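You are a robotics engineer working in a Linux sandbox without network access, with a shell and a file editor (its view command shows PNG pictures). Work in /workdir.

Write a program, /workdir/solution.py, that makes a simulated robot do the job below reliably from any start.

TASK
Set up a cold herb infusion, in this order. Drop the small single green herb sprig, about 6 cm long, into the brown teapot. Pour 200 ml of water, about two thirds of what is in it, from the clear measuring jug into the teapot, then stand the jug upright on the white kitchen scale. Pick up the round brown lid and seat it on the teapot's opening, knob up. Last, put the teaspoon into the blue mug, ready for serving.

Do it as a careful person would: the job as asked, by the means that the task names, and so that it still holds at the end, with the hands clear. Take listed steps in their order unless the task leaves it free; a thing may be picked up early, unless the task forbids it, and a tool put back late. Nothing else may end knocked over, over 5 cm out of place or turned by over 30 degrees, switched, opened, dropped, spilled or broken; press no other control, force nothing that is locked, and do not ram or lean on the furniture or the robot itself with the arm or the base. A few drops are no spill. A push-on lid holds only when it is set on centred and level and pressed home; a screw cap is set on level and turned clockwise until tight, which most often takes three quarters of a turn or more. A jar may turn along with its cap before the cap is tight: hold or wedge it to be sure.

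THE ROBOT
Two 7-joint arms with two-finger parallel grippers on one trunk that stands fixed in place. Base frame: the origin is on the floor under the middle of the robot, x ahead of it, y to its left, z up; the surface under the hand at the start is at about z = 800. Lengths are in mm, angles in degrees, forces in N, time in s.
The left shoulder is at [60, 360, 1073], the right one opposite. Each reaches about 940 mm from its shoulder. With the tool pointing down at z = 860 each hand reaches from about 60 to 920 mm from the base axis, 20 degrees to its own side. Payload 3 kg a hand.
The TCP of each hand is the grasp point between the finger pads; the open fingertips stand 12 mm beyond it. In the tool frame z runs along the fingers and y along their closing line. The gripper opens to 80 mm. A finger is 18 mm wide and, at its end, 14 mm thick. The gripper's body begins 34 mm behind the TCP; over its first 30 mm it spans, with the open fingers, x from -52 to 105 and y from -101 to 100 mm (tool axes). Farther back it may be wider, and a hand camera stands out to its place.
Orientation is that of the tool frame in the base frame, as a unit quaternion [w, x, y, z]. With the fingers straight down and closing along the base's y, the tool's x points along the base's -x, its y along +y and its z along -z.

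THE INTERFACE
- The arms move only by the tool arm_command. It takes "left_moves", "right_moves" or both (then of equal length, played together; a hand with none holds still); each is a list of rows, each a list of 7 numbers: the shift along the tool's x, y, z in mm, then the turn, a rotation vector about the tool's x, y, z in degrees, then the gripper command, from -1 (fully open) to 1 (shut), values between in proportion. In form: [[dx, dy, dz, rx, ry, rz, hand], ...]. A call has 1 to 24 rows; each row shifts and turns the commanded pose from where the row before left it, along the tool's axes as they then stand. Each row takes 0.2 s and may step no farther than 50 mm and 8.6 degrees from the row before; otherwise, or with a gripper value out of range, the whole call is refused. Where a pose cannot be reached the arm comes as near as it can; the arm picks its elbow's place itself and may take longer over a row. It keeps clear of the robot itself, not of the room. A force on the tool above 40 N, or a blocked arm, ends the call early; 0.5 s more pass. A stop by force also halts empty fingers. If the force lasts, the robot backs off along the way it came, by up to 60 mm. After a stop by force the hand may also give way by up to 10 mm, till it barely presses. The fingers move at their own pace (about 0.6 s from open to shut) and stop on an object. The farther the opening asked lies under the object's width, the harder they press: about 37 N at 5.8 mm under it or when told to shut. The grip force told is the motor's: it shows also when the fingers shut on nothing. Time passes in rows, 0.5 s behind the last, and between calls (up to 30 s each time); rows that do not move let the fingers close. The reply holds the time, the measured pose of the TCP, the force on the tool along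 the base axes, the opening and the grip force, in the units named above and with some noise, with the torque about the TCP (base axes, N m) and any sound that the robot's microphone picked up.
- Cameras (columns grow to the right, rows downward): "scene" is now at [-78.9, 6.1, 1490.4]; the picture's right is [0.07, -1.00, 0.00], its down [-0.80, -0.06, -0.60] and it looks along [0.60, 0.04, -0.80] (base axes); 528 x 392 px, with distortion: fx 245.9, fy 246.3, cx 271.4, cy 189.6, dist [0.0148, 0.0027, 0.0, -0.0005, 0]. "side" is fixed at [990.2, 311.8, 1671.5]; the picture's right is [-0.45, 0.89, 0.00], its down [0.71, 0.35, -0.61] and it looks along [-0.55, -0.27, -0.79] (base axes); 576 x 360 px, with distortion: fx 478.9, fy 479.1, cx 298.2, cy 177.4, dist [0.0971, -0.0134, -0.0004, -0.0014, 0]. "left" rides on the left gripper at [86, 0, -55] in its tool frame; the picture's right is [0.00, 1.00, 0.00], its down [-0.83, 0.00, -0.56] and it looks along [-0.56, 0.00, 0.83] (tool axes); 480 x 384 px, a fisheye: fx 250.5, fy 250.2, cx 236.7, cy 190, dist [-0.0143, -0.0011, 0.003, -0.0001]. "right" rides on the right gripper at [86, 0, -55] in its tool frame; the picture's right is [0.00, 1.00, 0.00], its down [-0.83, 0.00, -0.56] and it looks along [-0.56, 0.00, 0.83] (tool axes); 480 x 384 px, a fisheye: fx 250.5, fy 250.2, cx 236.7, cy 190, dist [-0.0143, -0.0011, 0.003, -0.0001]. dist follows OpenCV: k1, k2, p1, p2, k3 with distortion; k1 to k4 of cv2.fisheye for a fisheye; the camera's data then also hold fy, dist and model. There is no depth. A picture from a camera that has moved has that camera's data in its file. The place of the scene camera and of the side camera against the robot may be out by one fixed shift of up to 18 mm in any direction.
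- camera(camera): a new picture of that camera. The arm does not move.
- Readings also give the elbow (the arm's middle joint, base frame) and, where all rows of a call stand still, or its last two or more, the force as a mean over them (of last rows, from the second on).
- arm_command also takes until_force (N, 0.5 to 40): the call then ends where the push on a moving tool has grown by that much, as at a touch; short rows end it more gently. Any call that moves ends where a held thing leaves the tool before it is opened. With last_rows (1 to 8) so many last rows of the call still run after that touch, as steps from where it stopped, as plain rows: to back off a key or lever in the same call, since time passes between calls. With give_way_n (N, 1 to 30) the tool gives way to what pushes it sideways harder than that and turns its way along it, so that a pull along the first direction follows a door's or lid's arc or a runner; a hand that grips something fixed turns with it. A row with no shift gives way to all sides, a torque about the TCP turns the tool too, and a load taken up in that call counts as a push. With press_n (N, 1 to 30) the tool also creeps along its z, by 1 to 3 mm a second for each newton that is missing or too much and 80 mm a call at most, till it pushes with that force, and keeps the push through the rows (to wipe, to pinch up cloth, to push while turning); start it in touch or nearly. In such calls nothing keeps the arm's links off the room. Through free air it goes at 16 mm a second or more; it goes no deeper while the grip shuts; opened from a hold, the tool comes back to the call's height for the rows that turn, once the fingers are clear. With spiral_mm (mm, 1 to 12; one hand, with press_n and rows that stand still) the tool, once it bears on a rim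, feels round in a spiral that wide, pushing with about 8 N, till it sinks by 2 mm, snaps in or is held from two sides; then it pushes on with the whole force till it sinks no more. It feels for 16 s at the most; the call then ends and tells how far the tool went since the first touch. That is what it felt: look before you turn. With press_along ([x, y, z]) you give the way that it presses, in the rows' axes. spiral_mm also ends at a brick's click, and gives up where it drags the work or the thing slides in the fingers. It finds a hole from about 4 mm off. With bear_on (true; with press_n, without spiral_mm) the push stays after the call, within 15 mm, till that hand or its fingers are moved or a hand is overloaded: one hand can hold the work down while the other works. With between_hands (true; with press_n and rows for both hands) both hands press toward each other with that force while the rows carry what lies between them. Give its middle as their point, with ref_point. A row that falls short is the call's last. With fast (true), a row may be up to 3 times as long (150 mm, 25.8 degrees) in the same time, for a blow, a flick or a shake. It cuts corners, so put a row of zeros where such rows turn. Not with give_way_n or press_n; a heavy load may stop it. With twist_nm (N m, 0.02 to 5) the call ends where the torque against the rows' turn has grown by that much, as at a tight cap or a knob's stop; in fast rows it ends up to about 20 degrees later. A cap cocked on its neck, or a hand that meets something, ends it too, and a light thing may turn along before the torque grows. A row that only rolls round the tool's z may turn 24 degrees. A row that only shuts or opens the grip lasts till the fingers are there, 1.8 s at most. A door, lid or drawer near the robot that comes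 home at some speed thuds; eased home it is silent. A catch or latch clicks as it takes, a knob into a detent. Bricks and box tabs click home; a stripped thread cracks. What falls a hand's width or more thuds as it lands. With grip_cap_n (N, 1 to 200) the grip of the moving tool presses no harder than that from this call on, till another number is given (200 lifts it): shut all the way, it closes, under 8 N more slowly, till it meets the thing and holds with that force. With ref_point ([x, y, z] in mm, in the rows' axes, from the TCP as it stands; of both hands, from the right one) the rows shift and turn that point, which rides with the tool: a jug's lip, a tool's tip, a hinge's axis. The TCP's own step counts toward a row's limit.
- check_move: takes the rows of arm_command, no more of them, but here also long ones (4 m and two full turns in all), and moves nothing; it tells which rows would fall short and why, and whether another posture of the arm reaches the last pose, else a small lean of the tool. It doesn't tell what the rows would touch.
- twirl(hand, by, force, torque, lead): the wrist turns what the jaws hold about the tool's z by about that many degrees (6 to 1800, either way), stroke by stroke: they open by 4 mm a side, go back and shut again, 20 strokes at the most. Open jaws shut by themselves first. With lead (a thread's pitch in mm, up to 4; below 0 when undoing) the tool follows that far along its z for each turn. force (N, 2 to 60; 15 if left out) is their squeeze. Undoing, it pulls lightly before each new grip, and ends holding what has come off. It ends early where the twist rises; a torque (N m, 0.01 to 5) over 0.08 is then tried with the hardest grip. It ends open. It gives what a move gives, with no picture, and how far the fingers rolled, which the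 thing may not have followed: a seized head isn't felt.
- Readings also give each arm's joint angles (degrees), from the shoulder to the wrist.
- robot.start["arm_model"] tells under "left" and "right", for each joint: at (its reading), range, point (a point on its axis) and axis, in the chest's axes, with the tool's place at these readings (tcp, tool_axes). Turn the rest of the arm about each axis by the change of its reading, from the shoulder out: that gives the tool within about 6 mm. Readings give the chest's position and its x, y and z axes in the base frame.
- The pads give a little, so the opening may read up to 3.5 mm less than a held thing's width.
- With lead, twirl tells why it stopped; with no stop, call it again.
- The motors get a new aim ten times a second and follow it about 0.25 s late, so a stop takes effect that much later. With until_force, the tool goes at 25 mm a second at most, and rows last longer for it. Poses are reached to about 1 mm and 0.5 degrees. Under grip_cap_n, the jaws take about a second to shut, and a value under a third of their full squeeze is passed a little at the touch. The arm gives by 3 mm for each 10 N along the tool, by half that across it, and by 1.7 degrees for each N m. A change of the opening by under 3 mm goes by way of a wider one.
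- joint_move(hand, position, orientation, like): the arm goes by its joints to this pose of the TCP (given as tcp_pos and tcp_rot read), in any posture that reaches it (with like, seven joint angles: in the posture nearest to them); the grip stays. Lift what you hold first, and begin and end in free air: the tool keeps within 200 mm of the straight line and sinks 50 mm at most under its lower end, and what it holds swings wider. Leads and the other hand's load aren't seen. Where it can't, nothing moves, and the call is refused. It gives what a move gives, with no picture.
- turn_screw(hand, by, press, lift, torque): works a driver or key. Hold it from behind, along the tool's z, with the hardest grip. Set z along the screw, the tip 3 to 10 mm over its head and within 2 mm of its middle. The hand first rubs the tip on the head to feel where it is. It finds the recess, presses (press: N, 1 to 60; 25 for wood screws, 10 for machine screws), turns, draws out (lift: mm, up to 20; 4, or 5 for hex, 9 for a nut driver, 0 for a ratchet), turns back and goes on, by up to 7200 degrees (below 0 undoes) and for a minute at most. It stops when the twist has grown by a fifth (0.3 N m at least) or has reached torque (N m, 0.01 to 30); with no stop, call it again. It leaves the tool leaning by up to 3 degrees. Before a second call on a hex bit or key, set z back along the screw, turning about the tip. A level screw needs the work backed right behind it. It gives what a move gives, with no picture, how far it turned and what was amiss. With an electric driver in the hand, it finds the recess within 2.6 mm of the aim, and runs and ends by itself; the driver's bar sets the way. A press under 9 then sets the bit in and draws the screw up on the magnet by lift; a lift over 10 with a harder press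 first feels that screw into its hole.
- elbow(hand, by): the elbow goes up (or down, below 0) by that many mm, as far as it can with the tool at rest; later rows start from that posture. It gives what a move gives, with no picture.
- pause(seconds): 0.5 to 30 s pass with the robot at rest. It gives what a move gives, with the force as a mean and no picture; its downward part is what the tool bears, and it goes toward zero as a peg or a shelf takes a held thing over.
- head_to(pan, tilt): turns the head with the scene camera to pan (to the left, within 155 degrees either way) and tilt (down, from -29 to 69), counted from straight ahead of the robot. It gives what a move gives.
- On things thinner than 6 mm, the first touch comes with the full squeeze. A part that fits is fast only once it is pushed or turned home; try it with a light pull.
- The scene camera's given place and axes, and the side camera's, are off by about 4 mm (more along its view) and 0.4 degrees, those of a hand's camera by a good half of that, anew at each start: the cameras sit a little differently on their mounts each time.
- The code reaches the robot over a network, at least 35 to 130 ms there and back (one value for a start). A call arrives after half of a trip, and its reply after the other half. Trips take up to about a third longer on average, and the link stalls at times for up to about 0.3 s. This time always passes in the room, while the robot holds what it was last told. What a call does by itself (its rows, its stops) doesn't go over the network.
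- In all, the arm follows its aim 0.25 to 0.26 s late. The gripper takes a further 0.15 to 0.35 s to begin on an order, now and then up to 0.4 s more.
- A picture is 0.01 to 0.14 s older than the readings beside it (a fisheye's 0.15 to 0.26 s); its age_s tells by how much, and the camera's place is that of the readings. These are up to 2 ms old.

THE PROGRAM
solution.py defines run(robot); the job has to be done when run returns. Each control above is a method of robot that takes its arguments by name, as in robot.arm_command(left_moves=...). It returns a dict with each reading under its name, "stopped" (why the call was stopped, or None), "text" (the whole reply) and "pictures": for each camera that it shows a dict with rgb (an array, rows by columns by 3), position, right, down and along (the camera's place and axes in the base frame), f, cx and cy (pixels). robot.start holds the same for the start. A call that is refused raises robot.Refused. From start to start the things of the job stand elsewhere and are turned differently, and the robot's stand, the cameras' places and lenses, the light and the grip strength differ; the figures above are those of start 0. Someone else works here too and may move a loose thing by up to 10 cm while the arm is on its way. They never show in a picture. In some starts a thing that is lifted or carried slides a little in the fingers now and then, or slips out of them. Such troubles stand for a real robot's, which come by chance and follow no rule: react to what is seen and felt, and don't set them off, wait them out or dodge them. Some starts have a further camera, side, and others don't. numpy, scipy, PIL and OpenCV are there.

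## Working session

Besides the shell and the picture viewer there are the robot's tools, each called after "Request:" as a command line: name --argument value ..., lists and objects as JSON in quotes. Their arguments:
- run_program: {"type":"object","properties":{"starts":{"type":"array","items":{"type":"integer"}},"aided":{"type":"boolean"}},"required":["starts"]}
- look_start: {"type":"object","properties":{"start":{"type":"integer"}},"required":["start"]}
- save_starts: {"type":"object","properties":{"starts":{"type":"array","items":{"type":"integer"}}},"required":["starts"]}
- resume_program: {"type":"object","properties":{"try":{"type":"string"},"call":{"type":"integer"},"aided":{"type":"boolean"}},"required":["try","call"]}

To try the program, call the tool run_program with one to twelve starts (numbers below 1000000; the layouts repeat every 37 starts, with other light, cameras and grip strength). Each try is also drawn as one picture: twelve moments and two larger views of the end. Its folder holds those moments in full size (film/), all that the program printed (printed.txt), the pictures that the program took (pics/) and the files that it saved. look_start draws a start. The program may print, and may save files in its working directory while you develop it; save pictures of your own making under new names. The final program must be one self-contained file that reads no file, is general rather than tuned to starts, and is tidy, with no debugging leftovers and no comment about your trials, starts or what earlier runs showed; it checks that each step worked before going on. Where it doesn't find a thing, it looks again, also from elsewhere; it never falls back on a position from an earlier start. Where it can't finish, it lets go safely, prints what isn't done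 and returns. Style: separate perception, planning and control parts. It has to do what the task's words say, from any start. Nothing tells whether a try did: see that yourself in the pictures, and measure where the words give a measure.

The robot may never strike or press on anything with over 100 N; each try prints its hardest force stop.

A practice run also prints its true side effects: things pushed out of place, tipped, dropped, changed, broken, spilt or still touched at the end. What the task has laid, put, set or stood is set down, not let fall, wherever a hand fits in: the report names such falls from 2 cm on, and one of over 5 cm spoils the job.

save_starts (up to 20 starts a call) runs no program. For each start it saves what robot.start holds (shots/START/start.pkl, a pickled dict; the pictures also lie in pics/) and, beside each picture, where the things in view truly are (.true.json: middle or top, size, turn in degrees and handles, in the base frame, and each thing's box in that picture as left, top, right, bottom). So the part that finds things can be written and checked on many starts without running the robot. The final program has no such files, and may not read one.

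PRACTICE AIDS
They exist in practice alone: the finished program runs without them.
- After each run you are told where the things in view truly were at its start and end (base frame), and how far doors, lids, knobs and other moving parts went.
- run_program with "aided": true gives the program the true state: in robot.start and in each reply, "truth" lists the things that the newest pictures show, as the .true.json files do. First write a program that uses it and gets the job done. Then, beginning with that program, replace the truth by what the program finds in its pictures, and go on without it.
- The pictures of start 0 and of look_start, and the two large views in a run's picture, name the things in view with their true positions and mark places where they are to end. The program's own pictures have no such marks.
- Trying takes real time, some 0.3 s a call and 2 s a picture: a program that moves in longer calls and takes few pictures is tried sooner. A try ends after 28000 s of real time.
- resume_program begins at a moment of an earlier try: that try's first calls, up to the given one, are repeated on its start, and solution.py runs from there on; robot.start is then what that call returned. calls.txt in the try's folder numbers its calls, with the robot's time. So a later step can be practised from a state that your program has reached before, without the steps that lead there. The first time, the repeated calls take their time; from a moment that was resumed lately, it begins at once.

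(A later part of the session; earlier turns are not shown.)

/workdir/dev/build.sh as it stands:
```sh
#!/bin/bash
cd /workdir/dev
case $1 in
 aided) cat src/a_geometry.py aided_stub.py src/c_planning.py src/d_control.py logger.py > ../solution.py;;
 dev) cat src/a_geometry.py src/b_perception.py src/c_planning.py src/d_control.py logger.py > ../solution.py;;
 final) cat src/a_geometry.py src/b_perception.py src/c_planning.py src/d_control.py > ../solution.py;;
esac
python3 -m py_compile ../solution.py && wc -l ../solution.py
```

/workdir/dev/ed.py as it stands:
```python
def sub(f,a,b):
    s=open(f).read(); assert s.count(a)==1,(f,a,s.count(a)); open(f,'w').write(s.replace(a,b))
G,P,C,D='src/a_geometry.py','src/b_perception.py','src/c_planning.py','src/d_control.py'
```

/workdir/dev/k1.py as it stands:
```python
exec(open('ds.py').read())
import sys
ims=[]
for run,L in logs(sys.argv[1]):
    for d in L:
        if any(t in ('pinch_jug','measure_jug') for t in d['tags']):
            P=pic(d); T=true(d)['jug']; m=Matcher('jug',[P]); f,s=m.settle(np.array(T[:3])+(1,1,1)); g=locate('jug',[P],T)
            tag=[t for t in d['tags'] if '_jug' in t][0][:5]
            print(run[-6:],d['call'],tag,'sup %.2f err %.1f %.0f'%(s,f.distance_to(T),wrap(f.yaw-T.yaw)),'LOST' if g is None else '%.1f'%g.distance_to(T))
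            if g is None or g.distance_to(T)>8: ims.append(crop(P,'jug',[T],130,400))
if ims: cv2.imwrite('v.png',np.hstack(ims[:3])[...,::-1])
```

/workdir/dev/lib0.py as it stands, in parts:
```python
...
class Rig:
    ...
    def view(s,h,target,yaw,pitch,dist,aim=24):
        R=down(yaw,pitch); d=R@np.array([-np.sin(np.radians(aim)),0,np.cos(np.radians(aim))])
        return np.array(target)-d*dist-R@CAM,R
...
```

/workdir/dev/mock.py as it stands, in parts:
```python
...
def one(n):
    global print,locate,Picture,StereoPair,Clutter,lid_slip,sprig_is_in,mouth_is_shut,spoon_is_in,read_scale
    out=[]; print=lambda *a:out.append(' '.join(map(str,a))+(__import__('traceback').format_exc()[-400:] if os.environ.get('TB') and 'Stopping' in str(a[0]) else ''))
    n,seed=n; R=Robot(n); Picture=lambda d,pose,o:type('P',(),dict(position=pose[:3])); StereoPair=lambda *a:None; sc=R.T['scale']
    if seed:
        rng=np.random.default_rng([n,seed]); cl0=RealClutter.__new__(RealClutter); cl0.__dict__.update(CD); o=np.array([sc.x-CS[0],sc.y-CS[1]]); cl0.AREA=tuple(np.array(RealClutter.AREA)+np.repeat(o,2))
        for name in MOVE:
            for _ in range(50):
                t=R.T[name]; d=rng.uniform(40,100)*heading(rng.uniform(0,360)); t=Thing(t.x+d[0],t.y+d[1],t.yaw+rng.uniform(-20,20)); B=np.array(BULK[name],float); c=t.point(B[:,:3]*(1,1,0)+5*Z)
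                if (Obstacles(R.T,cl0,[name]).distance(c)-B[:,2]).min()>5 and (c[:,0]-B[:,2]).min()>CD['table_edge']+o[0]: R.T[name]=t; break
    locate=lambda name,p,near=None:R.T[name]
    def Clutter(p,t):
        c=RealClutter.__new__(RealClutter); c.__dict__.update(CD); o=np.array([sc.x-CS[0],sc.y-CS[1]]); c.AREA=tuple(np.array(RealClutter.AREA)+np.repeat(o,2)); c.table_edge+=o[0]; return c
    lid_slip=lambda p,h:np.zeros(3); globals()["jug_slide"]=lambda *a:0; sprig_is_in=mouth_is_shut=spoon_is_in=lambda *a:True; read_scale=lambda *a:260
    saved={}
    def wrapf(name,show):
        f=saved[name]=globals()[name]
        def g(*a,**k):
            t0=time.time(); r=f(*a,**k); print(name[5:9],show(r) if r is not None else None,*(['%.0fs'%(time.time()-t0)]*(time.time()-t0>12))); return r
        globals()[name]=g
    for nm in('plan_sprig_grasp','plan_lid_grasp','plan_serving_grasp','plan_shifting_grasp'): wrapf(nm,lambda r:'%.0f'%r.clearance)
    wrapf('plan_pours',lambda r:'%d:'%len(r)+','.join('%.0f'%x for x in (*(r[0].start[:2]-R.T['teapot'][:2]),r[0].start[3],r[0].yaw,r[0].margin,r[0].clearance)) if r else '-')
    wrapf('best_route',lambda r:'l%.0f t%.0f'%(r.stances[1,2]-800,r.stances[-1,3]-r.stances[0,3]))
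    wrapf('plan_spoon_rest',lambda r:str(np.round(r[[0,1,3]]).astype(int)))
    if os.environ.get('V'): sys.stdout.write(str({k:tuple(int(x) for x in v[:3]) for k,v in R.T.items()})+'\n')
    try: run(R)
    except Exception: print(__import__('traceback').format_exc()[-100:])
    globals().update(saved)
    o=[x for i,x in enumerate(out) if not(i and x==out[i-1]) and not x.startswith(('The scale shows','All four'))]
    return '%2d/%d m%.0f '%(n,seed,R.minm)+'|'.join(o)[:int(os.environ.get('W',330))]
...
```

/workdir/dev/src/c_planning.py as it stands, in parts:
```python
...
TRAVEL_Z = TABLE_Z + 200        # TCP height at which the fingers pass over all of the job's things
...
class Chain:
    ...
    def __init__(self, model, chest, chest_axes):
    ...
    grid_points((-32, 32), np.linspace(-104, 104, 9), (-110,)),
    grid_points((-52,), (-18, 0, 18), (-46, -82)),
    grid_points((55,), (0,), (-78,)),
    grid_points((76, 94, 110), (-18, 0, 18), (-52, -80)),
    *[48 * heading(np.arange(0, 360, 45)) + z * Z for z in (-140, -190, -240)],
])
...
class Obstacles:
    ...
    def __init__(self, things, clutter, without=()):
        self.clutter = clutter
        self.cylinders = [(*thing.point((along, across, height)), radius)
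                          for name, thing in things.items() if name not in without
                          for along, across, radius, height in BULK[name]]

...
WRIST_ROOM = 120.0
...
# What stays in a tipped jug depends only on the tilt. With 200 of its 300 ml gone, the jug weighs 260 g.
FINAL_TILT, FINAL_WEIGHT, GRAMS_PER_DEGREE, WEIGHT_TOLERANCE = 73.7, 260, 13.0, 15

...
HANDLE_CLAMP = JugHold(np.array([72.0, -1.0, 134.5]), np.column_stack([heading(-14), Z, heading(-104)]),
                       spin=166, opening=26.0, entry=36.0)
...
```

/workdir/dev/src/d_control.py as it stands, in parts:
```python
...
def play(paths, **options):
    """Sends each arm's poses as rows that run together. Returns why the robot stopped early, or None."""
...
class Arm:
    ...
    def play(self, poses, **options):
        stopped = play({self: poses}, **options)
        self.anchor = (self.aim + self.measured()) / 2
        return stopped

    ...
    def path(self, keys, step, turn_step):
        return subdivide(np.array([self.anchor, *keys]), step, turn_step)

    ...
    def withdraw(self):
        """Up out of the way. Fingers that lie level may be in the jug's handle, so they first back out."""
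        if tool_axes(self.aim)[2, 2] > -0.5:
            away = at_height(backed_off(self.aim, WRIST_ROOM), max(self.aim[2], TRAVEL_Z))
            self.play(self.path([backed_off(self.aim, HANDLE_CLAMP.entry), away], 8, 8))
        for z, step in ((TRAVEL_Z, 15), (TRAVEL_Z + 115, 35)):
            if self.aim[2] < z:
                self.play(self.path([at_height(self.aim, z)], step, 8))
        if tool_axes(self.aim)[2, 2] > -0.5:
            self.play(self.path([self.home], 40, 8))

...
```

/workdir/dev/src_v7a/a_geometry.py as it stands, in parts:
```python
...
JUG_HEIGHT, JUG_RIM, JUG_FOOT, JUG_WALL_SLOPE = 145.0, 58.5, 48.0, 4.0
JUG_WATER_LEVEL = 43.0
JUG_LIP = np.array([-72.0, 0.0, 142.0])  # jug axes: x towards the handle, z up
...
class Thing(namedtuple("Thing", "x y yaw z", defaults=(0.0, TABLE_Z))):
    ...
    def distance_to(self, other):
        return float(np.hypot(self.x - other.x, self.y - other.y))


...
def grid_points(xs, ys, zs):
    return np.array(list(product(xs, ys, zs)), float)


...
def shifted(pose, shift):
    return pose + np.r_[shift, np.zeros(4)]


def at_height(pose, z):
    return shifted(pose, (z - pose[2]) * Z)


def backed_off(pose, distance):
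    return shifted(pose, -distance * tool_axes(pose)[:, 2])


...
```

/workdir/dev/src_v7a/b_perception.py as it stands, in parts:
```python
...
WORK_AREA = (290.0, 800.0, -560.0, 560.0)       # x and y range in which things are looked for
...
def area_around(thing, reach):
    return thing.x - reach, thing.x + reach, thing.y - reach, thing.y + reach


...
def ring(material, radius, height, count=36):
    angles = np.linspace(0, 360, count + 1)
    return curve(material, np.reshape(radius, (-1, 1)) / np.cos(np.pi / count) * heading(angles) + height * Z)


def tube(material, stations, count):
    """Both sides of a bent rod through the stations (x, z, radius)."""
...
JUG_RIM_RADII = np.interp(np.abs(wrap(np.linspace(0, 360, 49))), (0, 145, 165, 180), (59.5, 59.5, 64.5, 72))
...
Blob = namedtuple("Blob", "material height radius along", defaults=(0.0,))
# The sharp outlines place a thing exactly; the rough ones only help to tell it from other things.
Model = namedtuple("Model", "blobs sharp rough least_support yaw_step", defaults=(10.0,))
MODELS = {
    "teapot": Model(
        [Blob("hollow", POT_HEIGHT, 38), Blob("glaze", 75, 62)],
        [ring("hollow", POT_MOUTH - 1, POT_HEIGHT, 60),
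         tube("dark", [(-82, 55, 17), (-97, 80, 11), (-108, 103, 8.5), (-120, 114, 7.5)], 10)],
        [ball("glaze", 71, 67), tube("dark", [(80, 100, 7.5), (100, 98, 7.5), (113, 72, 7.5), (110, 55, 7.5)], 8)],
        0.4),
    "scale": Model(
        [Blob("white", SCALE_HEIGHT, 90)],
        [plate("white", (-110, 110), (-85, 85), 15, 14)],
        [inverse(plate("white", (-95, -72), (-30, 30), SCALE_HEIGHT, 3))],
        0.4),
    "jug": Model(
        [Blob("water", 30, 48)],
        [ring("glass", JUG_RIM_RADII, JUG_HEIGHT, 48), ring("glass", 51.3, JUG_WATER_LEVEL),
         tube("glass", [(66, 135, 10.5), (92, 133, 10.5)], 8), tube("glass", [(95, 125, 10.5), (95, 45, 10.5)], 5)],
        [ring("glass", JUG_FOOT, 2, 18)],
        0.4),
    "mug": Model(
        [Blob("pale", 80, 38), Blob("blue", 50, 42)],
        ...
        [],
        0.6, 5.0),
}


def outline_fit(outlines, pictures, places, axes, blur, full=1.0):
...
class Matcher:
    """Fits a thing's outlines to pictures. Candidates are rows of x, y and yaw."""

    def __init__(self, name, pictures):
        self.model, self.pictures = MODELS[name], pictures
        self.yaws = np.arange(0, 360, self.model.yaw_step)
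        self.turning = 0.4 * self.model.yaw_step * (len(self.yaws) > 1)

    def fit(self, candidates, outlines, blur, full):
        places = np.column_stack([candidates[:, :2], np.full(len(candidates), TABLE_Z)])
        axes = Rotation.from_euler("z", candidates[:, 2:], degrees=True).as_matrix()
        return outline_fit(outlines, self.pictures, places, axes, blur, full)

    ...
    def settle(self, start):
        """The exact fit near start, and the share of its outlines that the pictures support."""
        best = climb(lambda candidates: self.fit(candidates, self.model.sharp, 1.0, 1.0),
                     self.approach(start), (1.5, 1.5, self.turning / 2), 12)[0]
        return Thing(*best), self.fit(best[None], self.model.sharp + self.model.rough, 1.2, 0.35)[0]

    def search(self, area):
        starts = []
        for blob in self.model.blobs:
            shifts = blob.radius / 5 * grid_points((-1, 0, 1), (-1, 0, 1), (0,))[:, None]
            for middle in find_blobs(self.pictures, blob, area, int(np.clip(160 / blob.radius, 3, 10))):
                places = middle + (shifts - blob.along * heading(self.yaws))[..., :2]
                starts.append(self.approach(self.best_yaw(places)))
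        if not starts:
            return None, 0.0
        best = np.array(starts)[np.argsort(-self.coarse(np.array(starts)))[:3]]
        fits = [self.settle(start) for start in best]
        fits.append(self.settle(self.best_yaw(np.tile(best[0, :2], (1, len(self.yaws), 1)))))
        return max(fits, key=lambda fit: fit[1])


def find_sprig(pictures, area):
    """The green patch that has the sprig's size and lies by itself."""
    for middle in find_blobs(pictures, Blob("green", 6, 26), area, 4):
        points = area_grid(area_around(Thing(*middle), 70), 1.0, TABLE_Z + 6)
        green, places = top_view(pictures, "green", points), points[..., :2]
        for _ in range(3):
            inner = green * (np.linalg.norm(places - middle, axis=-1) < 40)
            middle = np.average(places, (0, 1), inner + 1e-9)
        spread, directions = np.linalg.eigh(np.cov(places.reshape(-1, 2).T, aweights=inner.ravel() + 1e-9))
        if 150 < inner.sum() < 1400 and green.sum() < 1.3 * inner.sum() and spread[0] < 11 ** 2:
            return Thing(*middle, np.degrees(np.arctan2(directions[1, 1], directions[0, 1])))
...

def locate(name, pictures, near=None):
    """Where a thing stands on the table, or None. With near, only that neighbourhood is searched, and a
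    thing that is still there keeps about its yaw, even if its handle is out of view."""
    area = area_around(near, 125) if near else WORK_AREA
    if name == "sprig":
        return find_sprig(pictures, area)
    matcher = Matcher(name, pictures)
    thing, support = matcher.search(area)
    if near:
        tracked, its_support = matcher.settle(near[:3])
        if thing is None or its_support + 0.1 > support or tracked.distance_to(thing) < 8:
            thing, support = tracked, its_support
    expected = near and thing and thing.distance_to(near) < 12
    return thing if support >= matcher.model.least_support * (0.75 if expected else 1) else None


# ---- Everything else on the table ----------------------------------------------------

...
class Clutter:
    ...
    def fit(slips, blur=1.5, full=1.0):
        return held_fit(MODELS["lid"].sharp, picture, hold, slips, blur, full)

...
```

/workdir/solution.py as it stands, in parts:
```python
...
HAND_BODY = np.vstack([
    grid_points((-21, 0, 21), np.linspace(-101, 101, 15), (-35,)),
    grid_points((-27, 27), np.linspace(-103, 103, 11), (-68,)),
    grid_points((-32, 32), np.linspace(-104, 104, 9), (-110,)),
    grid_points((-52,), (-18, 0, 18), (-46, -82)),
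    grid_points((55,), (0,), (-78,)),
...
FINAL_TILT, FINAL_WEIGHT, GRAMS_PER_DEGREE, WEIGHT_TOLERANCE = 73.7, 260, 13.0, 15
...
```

View /workdir/dev/v.png

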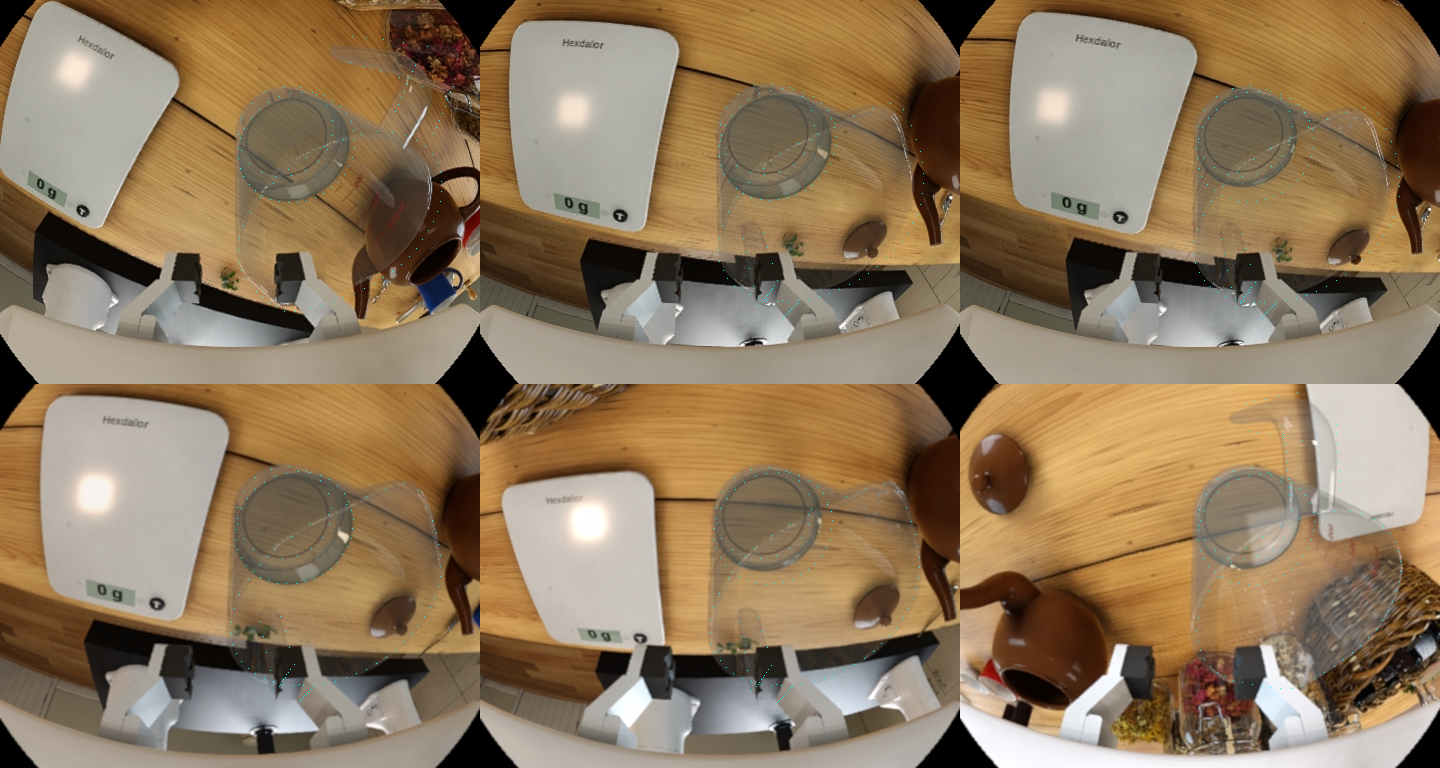

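```bash
cd /workdir/dev; grep -n "MODELS\|JUG_WATER_LEVEL\|Matcher" src/*.py; python3 - <<'E'
from ed import *
sub(G,'JUG_WATER_LEVEL = 43.0','JUG_FULL_LEVEL, JUG_POURED_LEVEL = 43.0, 19.0')
sub(P,'''Model = namedtuple("Model", "blobs sharp rough least_support yaw_step", defaults=(10.0,))
''','''Model = namedtuple("Model", "blobs sharp rough least_support yaw_step", defaults=(10.0,))


def jug_model(level):
    """The jug with its water up to this level."""
    radius = np.interp(level, (0, JUG_HEIGHT), (JUG_FOOT, JUG_RIM))
    return Model(
        [Blob("water", 0.7 * level, 48)],
        [ring("glass", JUG_RIM_RADII, JUG_HEIGHT, 48), ring("glass", radius, level),
         tube("glass", [(66, 135, 10.5), (92, 133, 10.5)], 8), tube("glass", [(95, 125, 10.5), (95, 45, 10.5)], 5)],
        [ring("glass", JUG_FOOT, 2, 18)],
        0.4)


''')
sub(P,'''    "jug": Model(
        [Blob("water", 30, 48)],
        [ring("glass", JUG_RIM_RADII, JUG_HEIGHT, 48), ring("glass", 51.3, JUG_WATER_LEVEL),
         tube("glass", [(66, 135, 10.5), (92, 133, 10.5)], 8), tube("glass", [(95, 125, 10.5), (95, 45, 10.5)], 5)],
        [ring("glass", JUG_FOOT, 2, 18)],
        0.4),
''','''    "jug": jug_model(JUG_FULL_LEVEL),
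''')
sub(P,'''        0.6, 5.0),
}
''','''        0.6, 5.0),
}
OTHER_LOOKS = {"jug": [jug_model(JUG_POURED_LEVEL)]}
''')
sub(P,'''    def __init__(self, name, pictures):
        self.model, self.pictures = MODELS[name], pictures
''','''    def __init__(self, model, pictures):
        self.model, self.pictures = model, pictures
''')
sub(P,'''        return max(fits, key=lambda fit: fit[1])

''','''        return max(fits, key=lambda fit: fit[1])

    def find(self, area, near):
        """Like search, but a thing that is still near its last place keeps about its yaw, even if its handle
        is out of view."""
        thing, support = self.search(area)
        if near:
            tracked, its_support = self.settle(near[:3])
            if thing is None or its_support + 0.1 > support or tracked.distance_to(thing) < 8:
                return tracked, its_support
        return thing, support

''')
s=open(P).read()
a=s.index('def locate('); b=s.index('# ---- Everything else on the table')
s=s[:a]+'''def locate(name, pictures, near=None):
    """Where a thing stands on the table, or None. With near, only that neighbourhood is searched."""
    area = area_around(near, 125) if near else WORK_AREA
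    if name == "sprig":
        return find_sprig(pictures, area)
    fits = [Matcher(model, pictures).find(area, near) for model in (MODELS[name], *OTHER_LOOKS.get(name, ()))]
    thing, support = max(fits, key=lambda fit: fit[1])
    expected = near and thing and thing.distance_to(near) < 12
    return thing if support >= MODELS[name].least_support * (0.75 if expected else 1) else None


'''+s[b:]
open(P,'w').write(s)
sub(C,'''    grid_points((-52,), (-18, 0, 18), (-46, -82)),
''','''    grid_points((-18, 0, 18), (-103, 103), (-50, -68, -88, -110)),
    grid_points((-52,), (-18, 0, 18), (-46, -82)),
''')
sub(C,'for z in (-140, -190, -240)],','for z in (-140, -165, -190, -215, -240)],')
sub(D,'''            away = at_height(backed_off(self.aim, WRIST_ROOM), max(self.aim[2], TRAVEL_Z))
            self.play(self.path([backed_off(self.aim, HANDLE_CLAMP.entry), away], 8, 8))
''','''            free = shifted(self.aim, 4 * Z)
            away = at_height(backed_off(free, WRIST_ROOM), max(free[2], TRAVEL_Z))
            self.play(self.path([free, backed_off(free, HANDLE_CLAMP.entry), away], 8, 8))
''')
E
sed -i "s/m=Matcher('jug',\[P\]); f,s=m.settle(np.array(T\[:3\])+(1,1,1));/f,s=max((Matcher(m,[P]).settle(np.array(T[:3])+(1,1,1)) for m in [MODELS['jug']]+OTHER_LOOKS['jug']),key=lambda f:f[1]);/" k1.py
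for r in 107 29 101; do python3 k1.py 037_start$r | cut -c7- | paste - - -; done
```

```text
src/a_geometry.py:29:JUG_WATER_LEVEL = 43.0
src/b_perception.py:162:MODELS = {
src/b_perception.py:176:        [ring("glass", JUG_RIM_RADII, JUG_HEIGHT, 48), ring("glass", 51.3, JUG_WATER_LEVEL),
src/b_perception.py:255:class Matcher:
src/b_perception.py:259:        self.model, self.pictures = MODELS[name], pictures
src/b_perception.py:320:    matcher = Matcher(name, pictures)
src/b_perception.py:455:        return held_fit(MODELS["lid"].sharp, picture, hold, slips, blur, full)
 39 measu sup 0.68 err 2.8 -0 2.9	 42 measu sup 0.70 err 0.9 -1 0.9	 46 pinch sup 0.73 err 1.9 -0 1.9
 58 measu sup 0.62 err 2.1 -0 2.2	 61 measu sup 0.63 err 1.6 0 1.7	 65 pinch sup 0.56 err 0.8 -1 0.6
 154 measu sup 0.71 err 2.1 -0 1.9	 157 measu sup 0.69 err 1.7 0 1.6	 161 pinch sup 0.57 err 0.8 -0 0.7
 250 measu sup 0.69 err 2.5 -1 2.5	 253 measu sup 0.69 err 1.5 0 1.4	 257 pinch sup 0.59 err 0.3 -2 0.4
 295 measu sup 0.71 err 2.4 0 2.3	 298 measu sup 0.68 err 1.7 0 1.7	 301 pinch sup 0.48 err 3.3 -2 3.4
 313 measu sup 0.72 err 2.6 -1 2.5	 316 measu sup 0.71 err 1.2 0 1.1	 320 pinch sup 0.54 err 0.4 0 0.3
 39 measu sup 0.66 err 2.8 1 2.9	 42 measu sup 0.74 err 2.0 -0 2.1	 46 pinch sup 0.48 err 6.3 4 6.4
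 59 measu sup 0.70 err 2.5 -1 2.5	 62 measu sup 0.67 err 2.6 1 2.5	 66 pinch sup 0.50 err 4.8 -1 6.1
 155 measu sup 0.77 err 2.1 0 2.1	 158 measu sup 0.74 err 2.5 1 2.4	 162 pinch sup 0.53 err 4.7 4 4.7
 200 measu sup 0.76 err 2.3 -0 2.2	 203 measu sup 0.75 err 2.1 1 2.1	 207 pinch sup 0.47 err 2.8 -0 3.8
 296 measu sup 0.83 err 2.0 -1 2.0	 299 measu sup 0.76 err 2.7 0 2.8	 303 pinch sup 0.50 err 3.2 -1 3.1
 39 measu sup 0.75 err 1.8 0 1.8	 42 measu sup 0.77 err 3.0 -1 3.0	 45 pinch sup 0.77 err 3.7 -0 3.7
 93 measu sup 0.75 err 1.1 1 1.2	 96 measu sup 0.78 err 3.5 -0 3.5	 99 pinch sup 0.78 err 3.4 -0 3.3
 112 measu sup 0.74 err 2.5 -1 2.5	 115 measu sup 0.67 err 1.9 -1 1.9	 119 pinch sup 0.73 err 0.5 -0 0.4
 170 measu sup 0.72 err 2.3 -1 2.2	 173 measu sup 0.66 err 2.2 -0 2.2	 177 pinch sup 0.71 err 0.5 0 0.5
 266 measu sup 0.67 err 2.2 -1 2.2	 269 measu sup 0.70 err 2.6 0 2.6	 273 pinch sup 0.66 err 1.3 6 1.3
 362 measu sup 0.79 err 2.0 -1 1.9	 365 measu sup 0.86 err 2.0 -0 2.1	 369 pinch sup 0.65 err 0.9 1 0.8
 407 measu sup 0.80 err 2.0 -1 2.1	 410 measu sup 0.86 err 2.3 0 2.3	 413 pinch sup 0.71 err 3.0 -4 3.0
 425 measu sup 0.82 err 1.7 -0 1.7	 428 measu sup 0.84 err 2.9 0 2.9	 432 pinch sup 0.72 err 0.5 3 0.5
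 480 measu sup 0.81 err 2.5 -1 2.4	 483 measu sup 0.84 err 1.7 -0 1.6	 486 pinch sup 0.65 err 2.7 2 2.7
 498 measu sup 0.69 err 2.0 -0 2.0	 501 measu sup 0.67 err 2.5 0 2.6	 505 pinch sup 0.64 err 1.7 4 0.7
```

```bash
cd /workdir/dev; sed -i 's/WEIGHT_TOLERANCE = 73.7,/WEIGHT_TOLERANCE = 73.9,/' src/c_planning.py; sed -i "s/wrapf('plan_pours',lambda r:'%d:'%len(r)+','.join('%.0f'%x for x in (\*(r\[0\].start\[:2\]-R.T\['teapot'\]\[:2\]),r\[0\].start\[3\],r\[0\].yaw,r\[0\].margin,r\[0\].clearance))/wrapf('plan_pours',lambda r:'%d:'%len(r)+','.join('%.0f'%x for x in (r[0].margin,r[0].clearance))/" mock.py; cp -r src src_v7b; time python3 mock.py 0
```

```text
 0/0 m16 spri 30|pour -|pour 160:18,25|rout l12 t101|pour 4:16,25|rout l30 t40|lid_ 25|serv 18
 1/0 m20 spri 22|pour -|pour 220:20,25|rout l12 t-2|pour 5:20,25|rout l30 t60|lid_ 54|serv 48
 2/0 m20 spri 19|pour -|pour 245:20,25|rout l12 t-75|pour 5:20,25|rout l30 t40|lid_ 60|serv 12
 3/0 m19 spri 30|pour -|pour 147:18,25|rout l12 t-154|pour 3:19,25|rout l30 t40|lid_ 26|serv 13
 4/0 m17 spri 41|pour -|pour 176:19,25|rout l12 t121|pour 4:17,25|rout l30 t40|lid_ 36|serv 62
 5/0 m16 spri 30|pour -|pour 132:18,25|rout l12 t100|pour 3:16,25|rout l30 t40|lid_ 22|serv 8|shif 12|spoo [525 -66  75]|serv 38
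 6/0 m21 spri 24|pour -|pour 215:20,24|rout l12 t-82|pour 5:21,24|rout l30 t40|lid_ 58|serv 16
 7/0 m22 spri 27|pour -|pour 147:22,25|rout l12 t-82|pour 3:22,25|rout l30 t40|lid_ 58|serv 15
 8/0 m28 spri 27|pour -|pour 90:26,24|rout l12 t-171|pour 2:27,24|rout l30 t40|lid_ 26|serv 23
 9/0 m17 spri 15|pour 5:2,25|pour 235:17,25|rout l12 t5|pour 5:17,25|rout l30 t120|lid_ 30|serv 22
10/0 m18 spri 31|pour -|pour 170:19,25|rout l12 t-9|pour 5:19,25|rout l30 t60|lid_ 59|serv 62
11/0 m18 spri 26|pour 5:8,16|pour 135:18,10|rout l12 t18|pour 5:18,10|rout l30 t40|lid_ 71|serv 72
12/0 m19 spri 13|pour 3:19,25|rout l30 t40|lid_ 35|serv 48
13/0 m18 spri 21|pour -|pour 245:18,25|rout l12 t-92|pour 5:18,25|rout l30 t60|lid_ 59|serv 62
14/0 m19 spri 45|pour -|pour 245:19,25|rout l12 t-2|pour 5:19,25|rout l30 t60|lid_ 59|serv 7|shif 23|spoo [ 460 -141  150]|serv 44
15/0 m11 spri 24|pour 4:11,25|rout l30 t60|lid_ 26|serv 2|shif 13|spoo [ 589 -350   15]|serv 47
16/0 m21 spri 5|pour -|pour 188:20,23|rout l12 t98|pour 4:20,23|rout l30 t60|lid_ 29|serv 10
17/0 m16 spri 69|pour -|pour 235:16,22|rout l12 t-153|pour 5:16,22|rout l30 t60|lid_ 30|serv None|shif 17|spoo [ 574 -367  120]|serv 15
18/0 m19 spri 23|pour -|pour 245:19,25|rout l12 t-82|pour 5:19,25|rout l30 t40|lid_ 58|serv 45
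19/0 m22 spri 31|pour -|pour 220:21,24|rout l12 t-94|pour 5:22,24|rout l30 t40|lid_ 24|serv 2|shif 16|spoo [ 649 -308   60]|serv 16
20/0 m13 spri 51|pour 4:13,12|rout l30 t60|lid_ 34|serv 43
21/0 m10 spri 22|pour -|pour 160:14,25|rout l12 t181|pour 5:10,25|rout l30 t40|lid_ 59|serv 22
22/0 m19 spri 46|pour -|pour 230:19,25|rout l12 t-160|pour 5:19,25|rout l30 t60|lid_ 33|serv 35
23/0 m21 spri 26|pour -|pour 215:21,24|rout l12 t-98|pour 5:21,24|rout l30 t40|lid_ 56|serv 21
24/0 m20 spri 58|pour -|pour 245:20,25|rout l12 t-207|pour 5:20,25|rout l30 t40|lid_ 55|serv 2|shif 12|spoo [ 475 -143   90]|serv 59
25/0 m20 spri 10|pour -|pour 210:20,24|rout l12 t-82|pour 5:20,24|rout l30 t40|lid_ 44|serv 12
26/0 m19 spri 40|pour -|pour 245:18,25|rout l12 t-157|pour 5:19,25|rout l30 t40|lid_ 58|serv 3|shif 43|spoo [ 518 -287   60]|serv 20
27/0 m20 spri 41|pour -|pour 48:23,8|rout l12 t187|pour 3:20,8|rout l30 t60|lid_ 52|serv 6|shif 19|spoo [ 641 -150  180]|serv 24
28/0 m21 spri 9|pour -|pour 245:18,24|rout l12 t-85|pour 5:21,24|rout l30 t40|lid_ 57|serv None|shif 14|spoo [ 505 -113  165]|serv 39
29/0 m12 spri 28|pour -|pour 200:15,21|rout l12 t171|pour 5:12,21|rout l30 t40|lid_ 34|serv 12
30/0 m26 spri 39|pour -|pour 36:23,10|rout l12 t-114|pour 4:23,10|rout l30 t60|lid_ 65|serv 59
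31/0 m21 spri 19|pour -|pour 147:21,24|rout l12 t-87|pour 3:21,24|rout l30 t60|lid_ 31|serv 27
32/0 m15 spri 36|pour 2:15,13|rout l30 t60|lid_ 34|serv None|shif 18|spoo [ 647 -275   15]|serv 43
33/0 m16 spri 51|pour -|pour 190:15,24|rout l12 t-85|pour 5:16,24|rout l30 t40|lid_ 19|serv 52
34/0 m24 spri 26|pour -|pour 45:24,22|rout l12 t140|pour 3:24,22|rout l30 t60|lid_ 58|serv 62
35/0 m23 spri 32|pour -|pour 147:23,25|rout l12 t-161|pour 3:23,25|rout l30 t60|lid_ 54|serv None|shif 13|spoo [ 643 -187   60]|serv 25
36/0 m11 spri 30|pour -|pour 205:15,21|rout l12 t113|pour 5:12,21|rout l30 t40|lid_ 24|serv None|shif 38|spoo [ 425 -291   90]|serv 39
real	5m7.480s
user	9m51.784s
sys	0m3.337s
```

```bash
cd /workdir/dev
./build.sh dev; echo 'TAIL = 900' >> ../solution.py
```

```text
1924 ../solution.py
```

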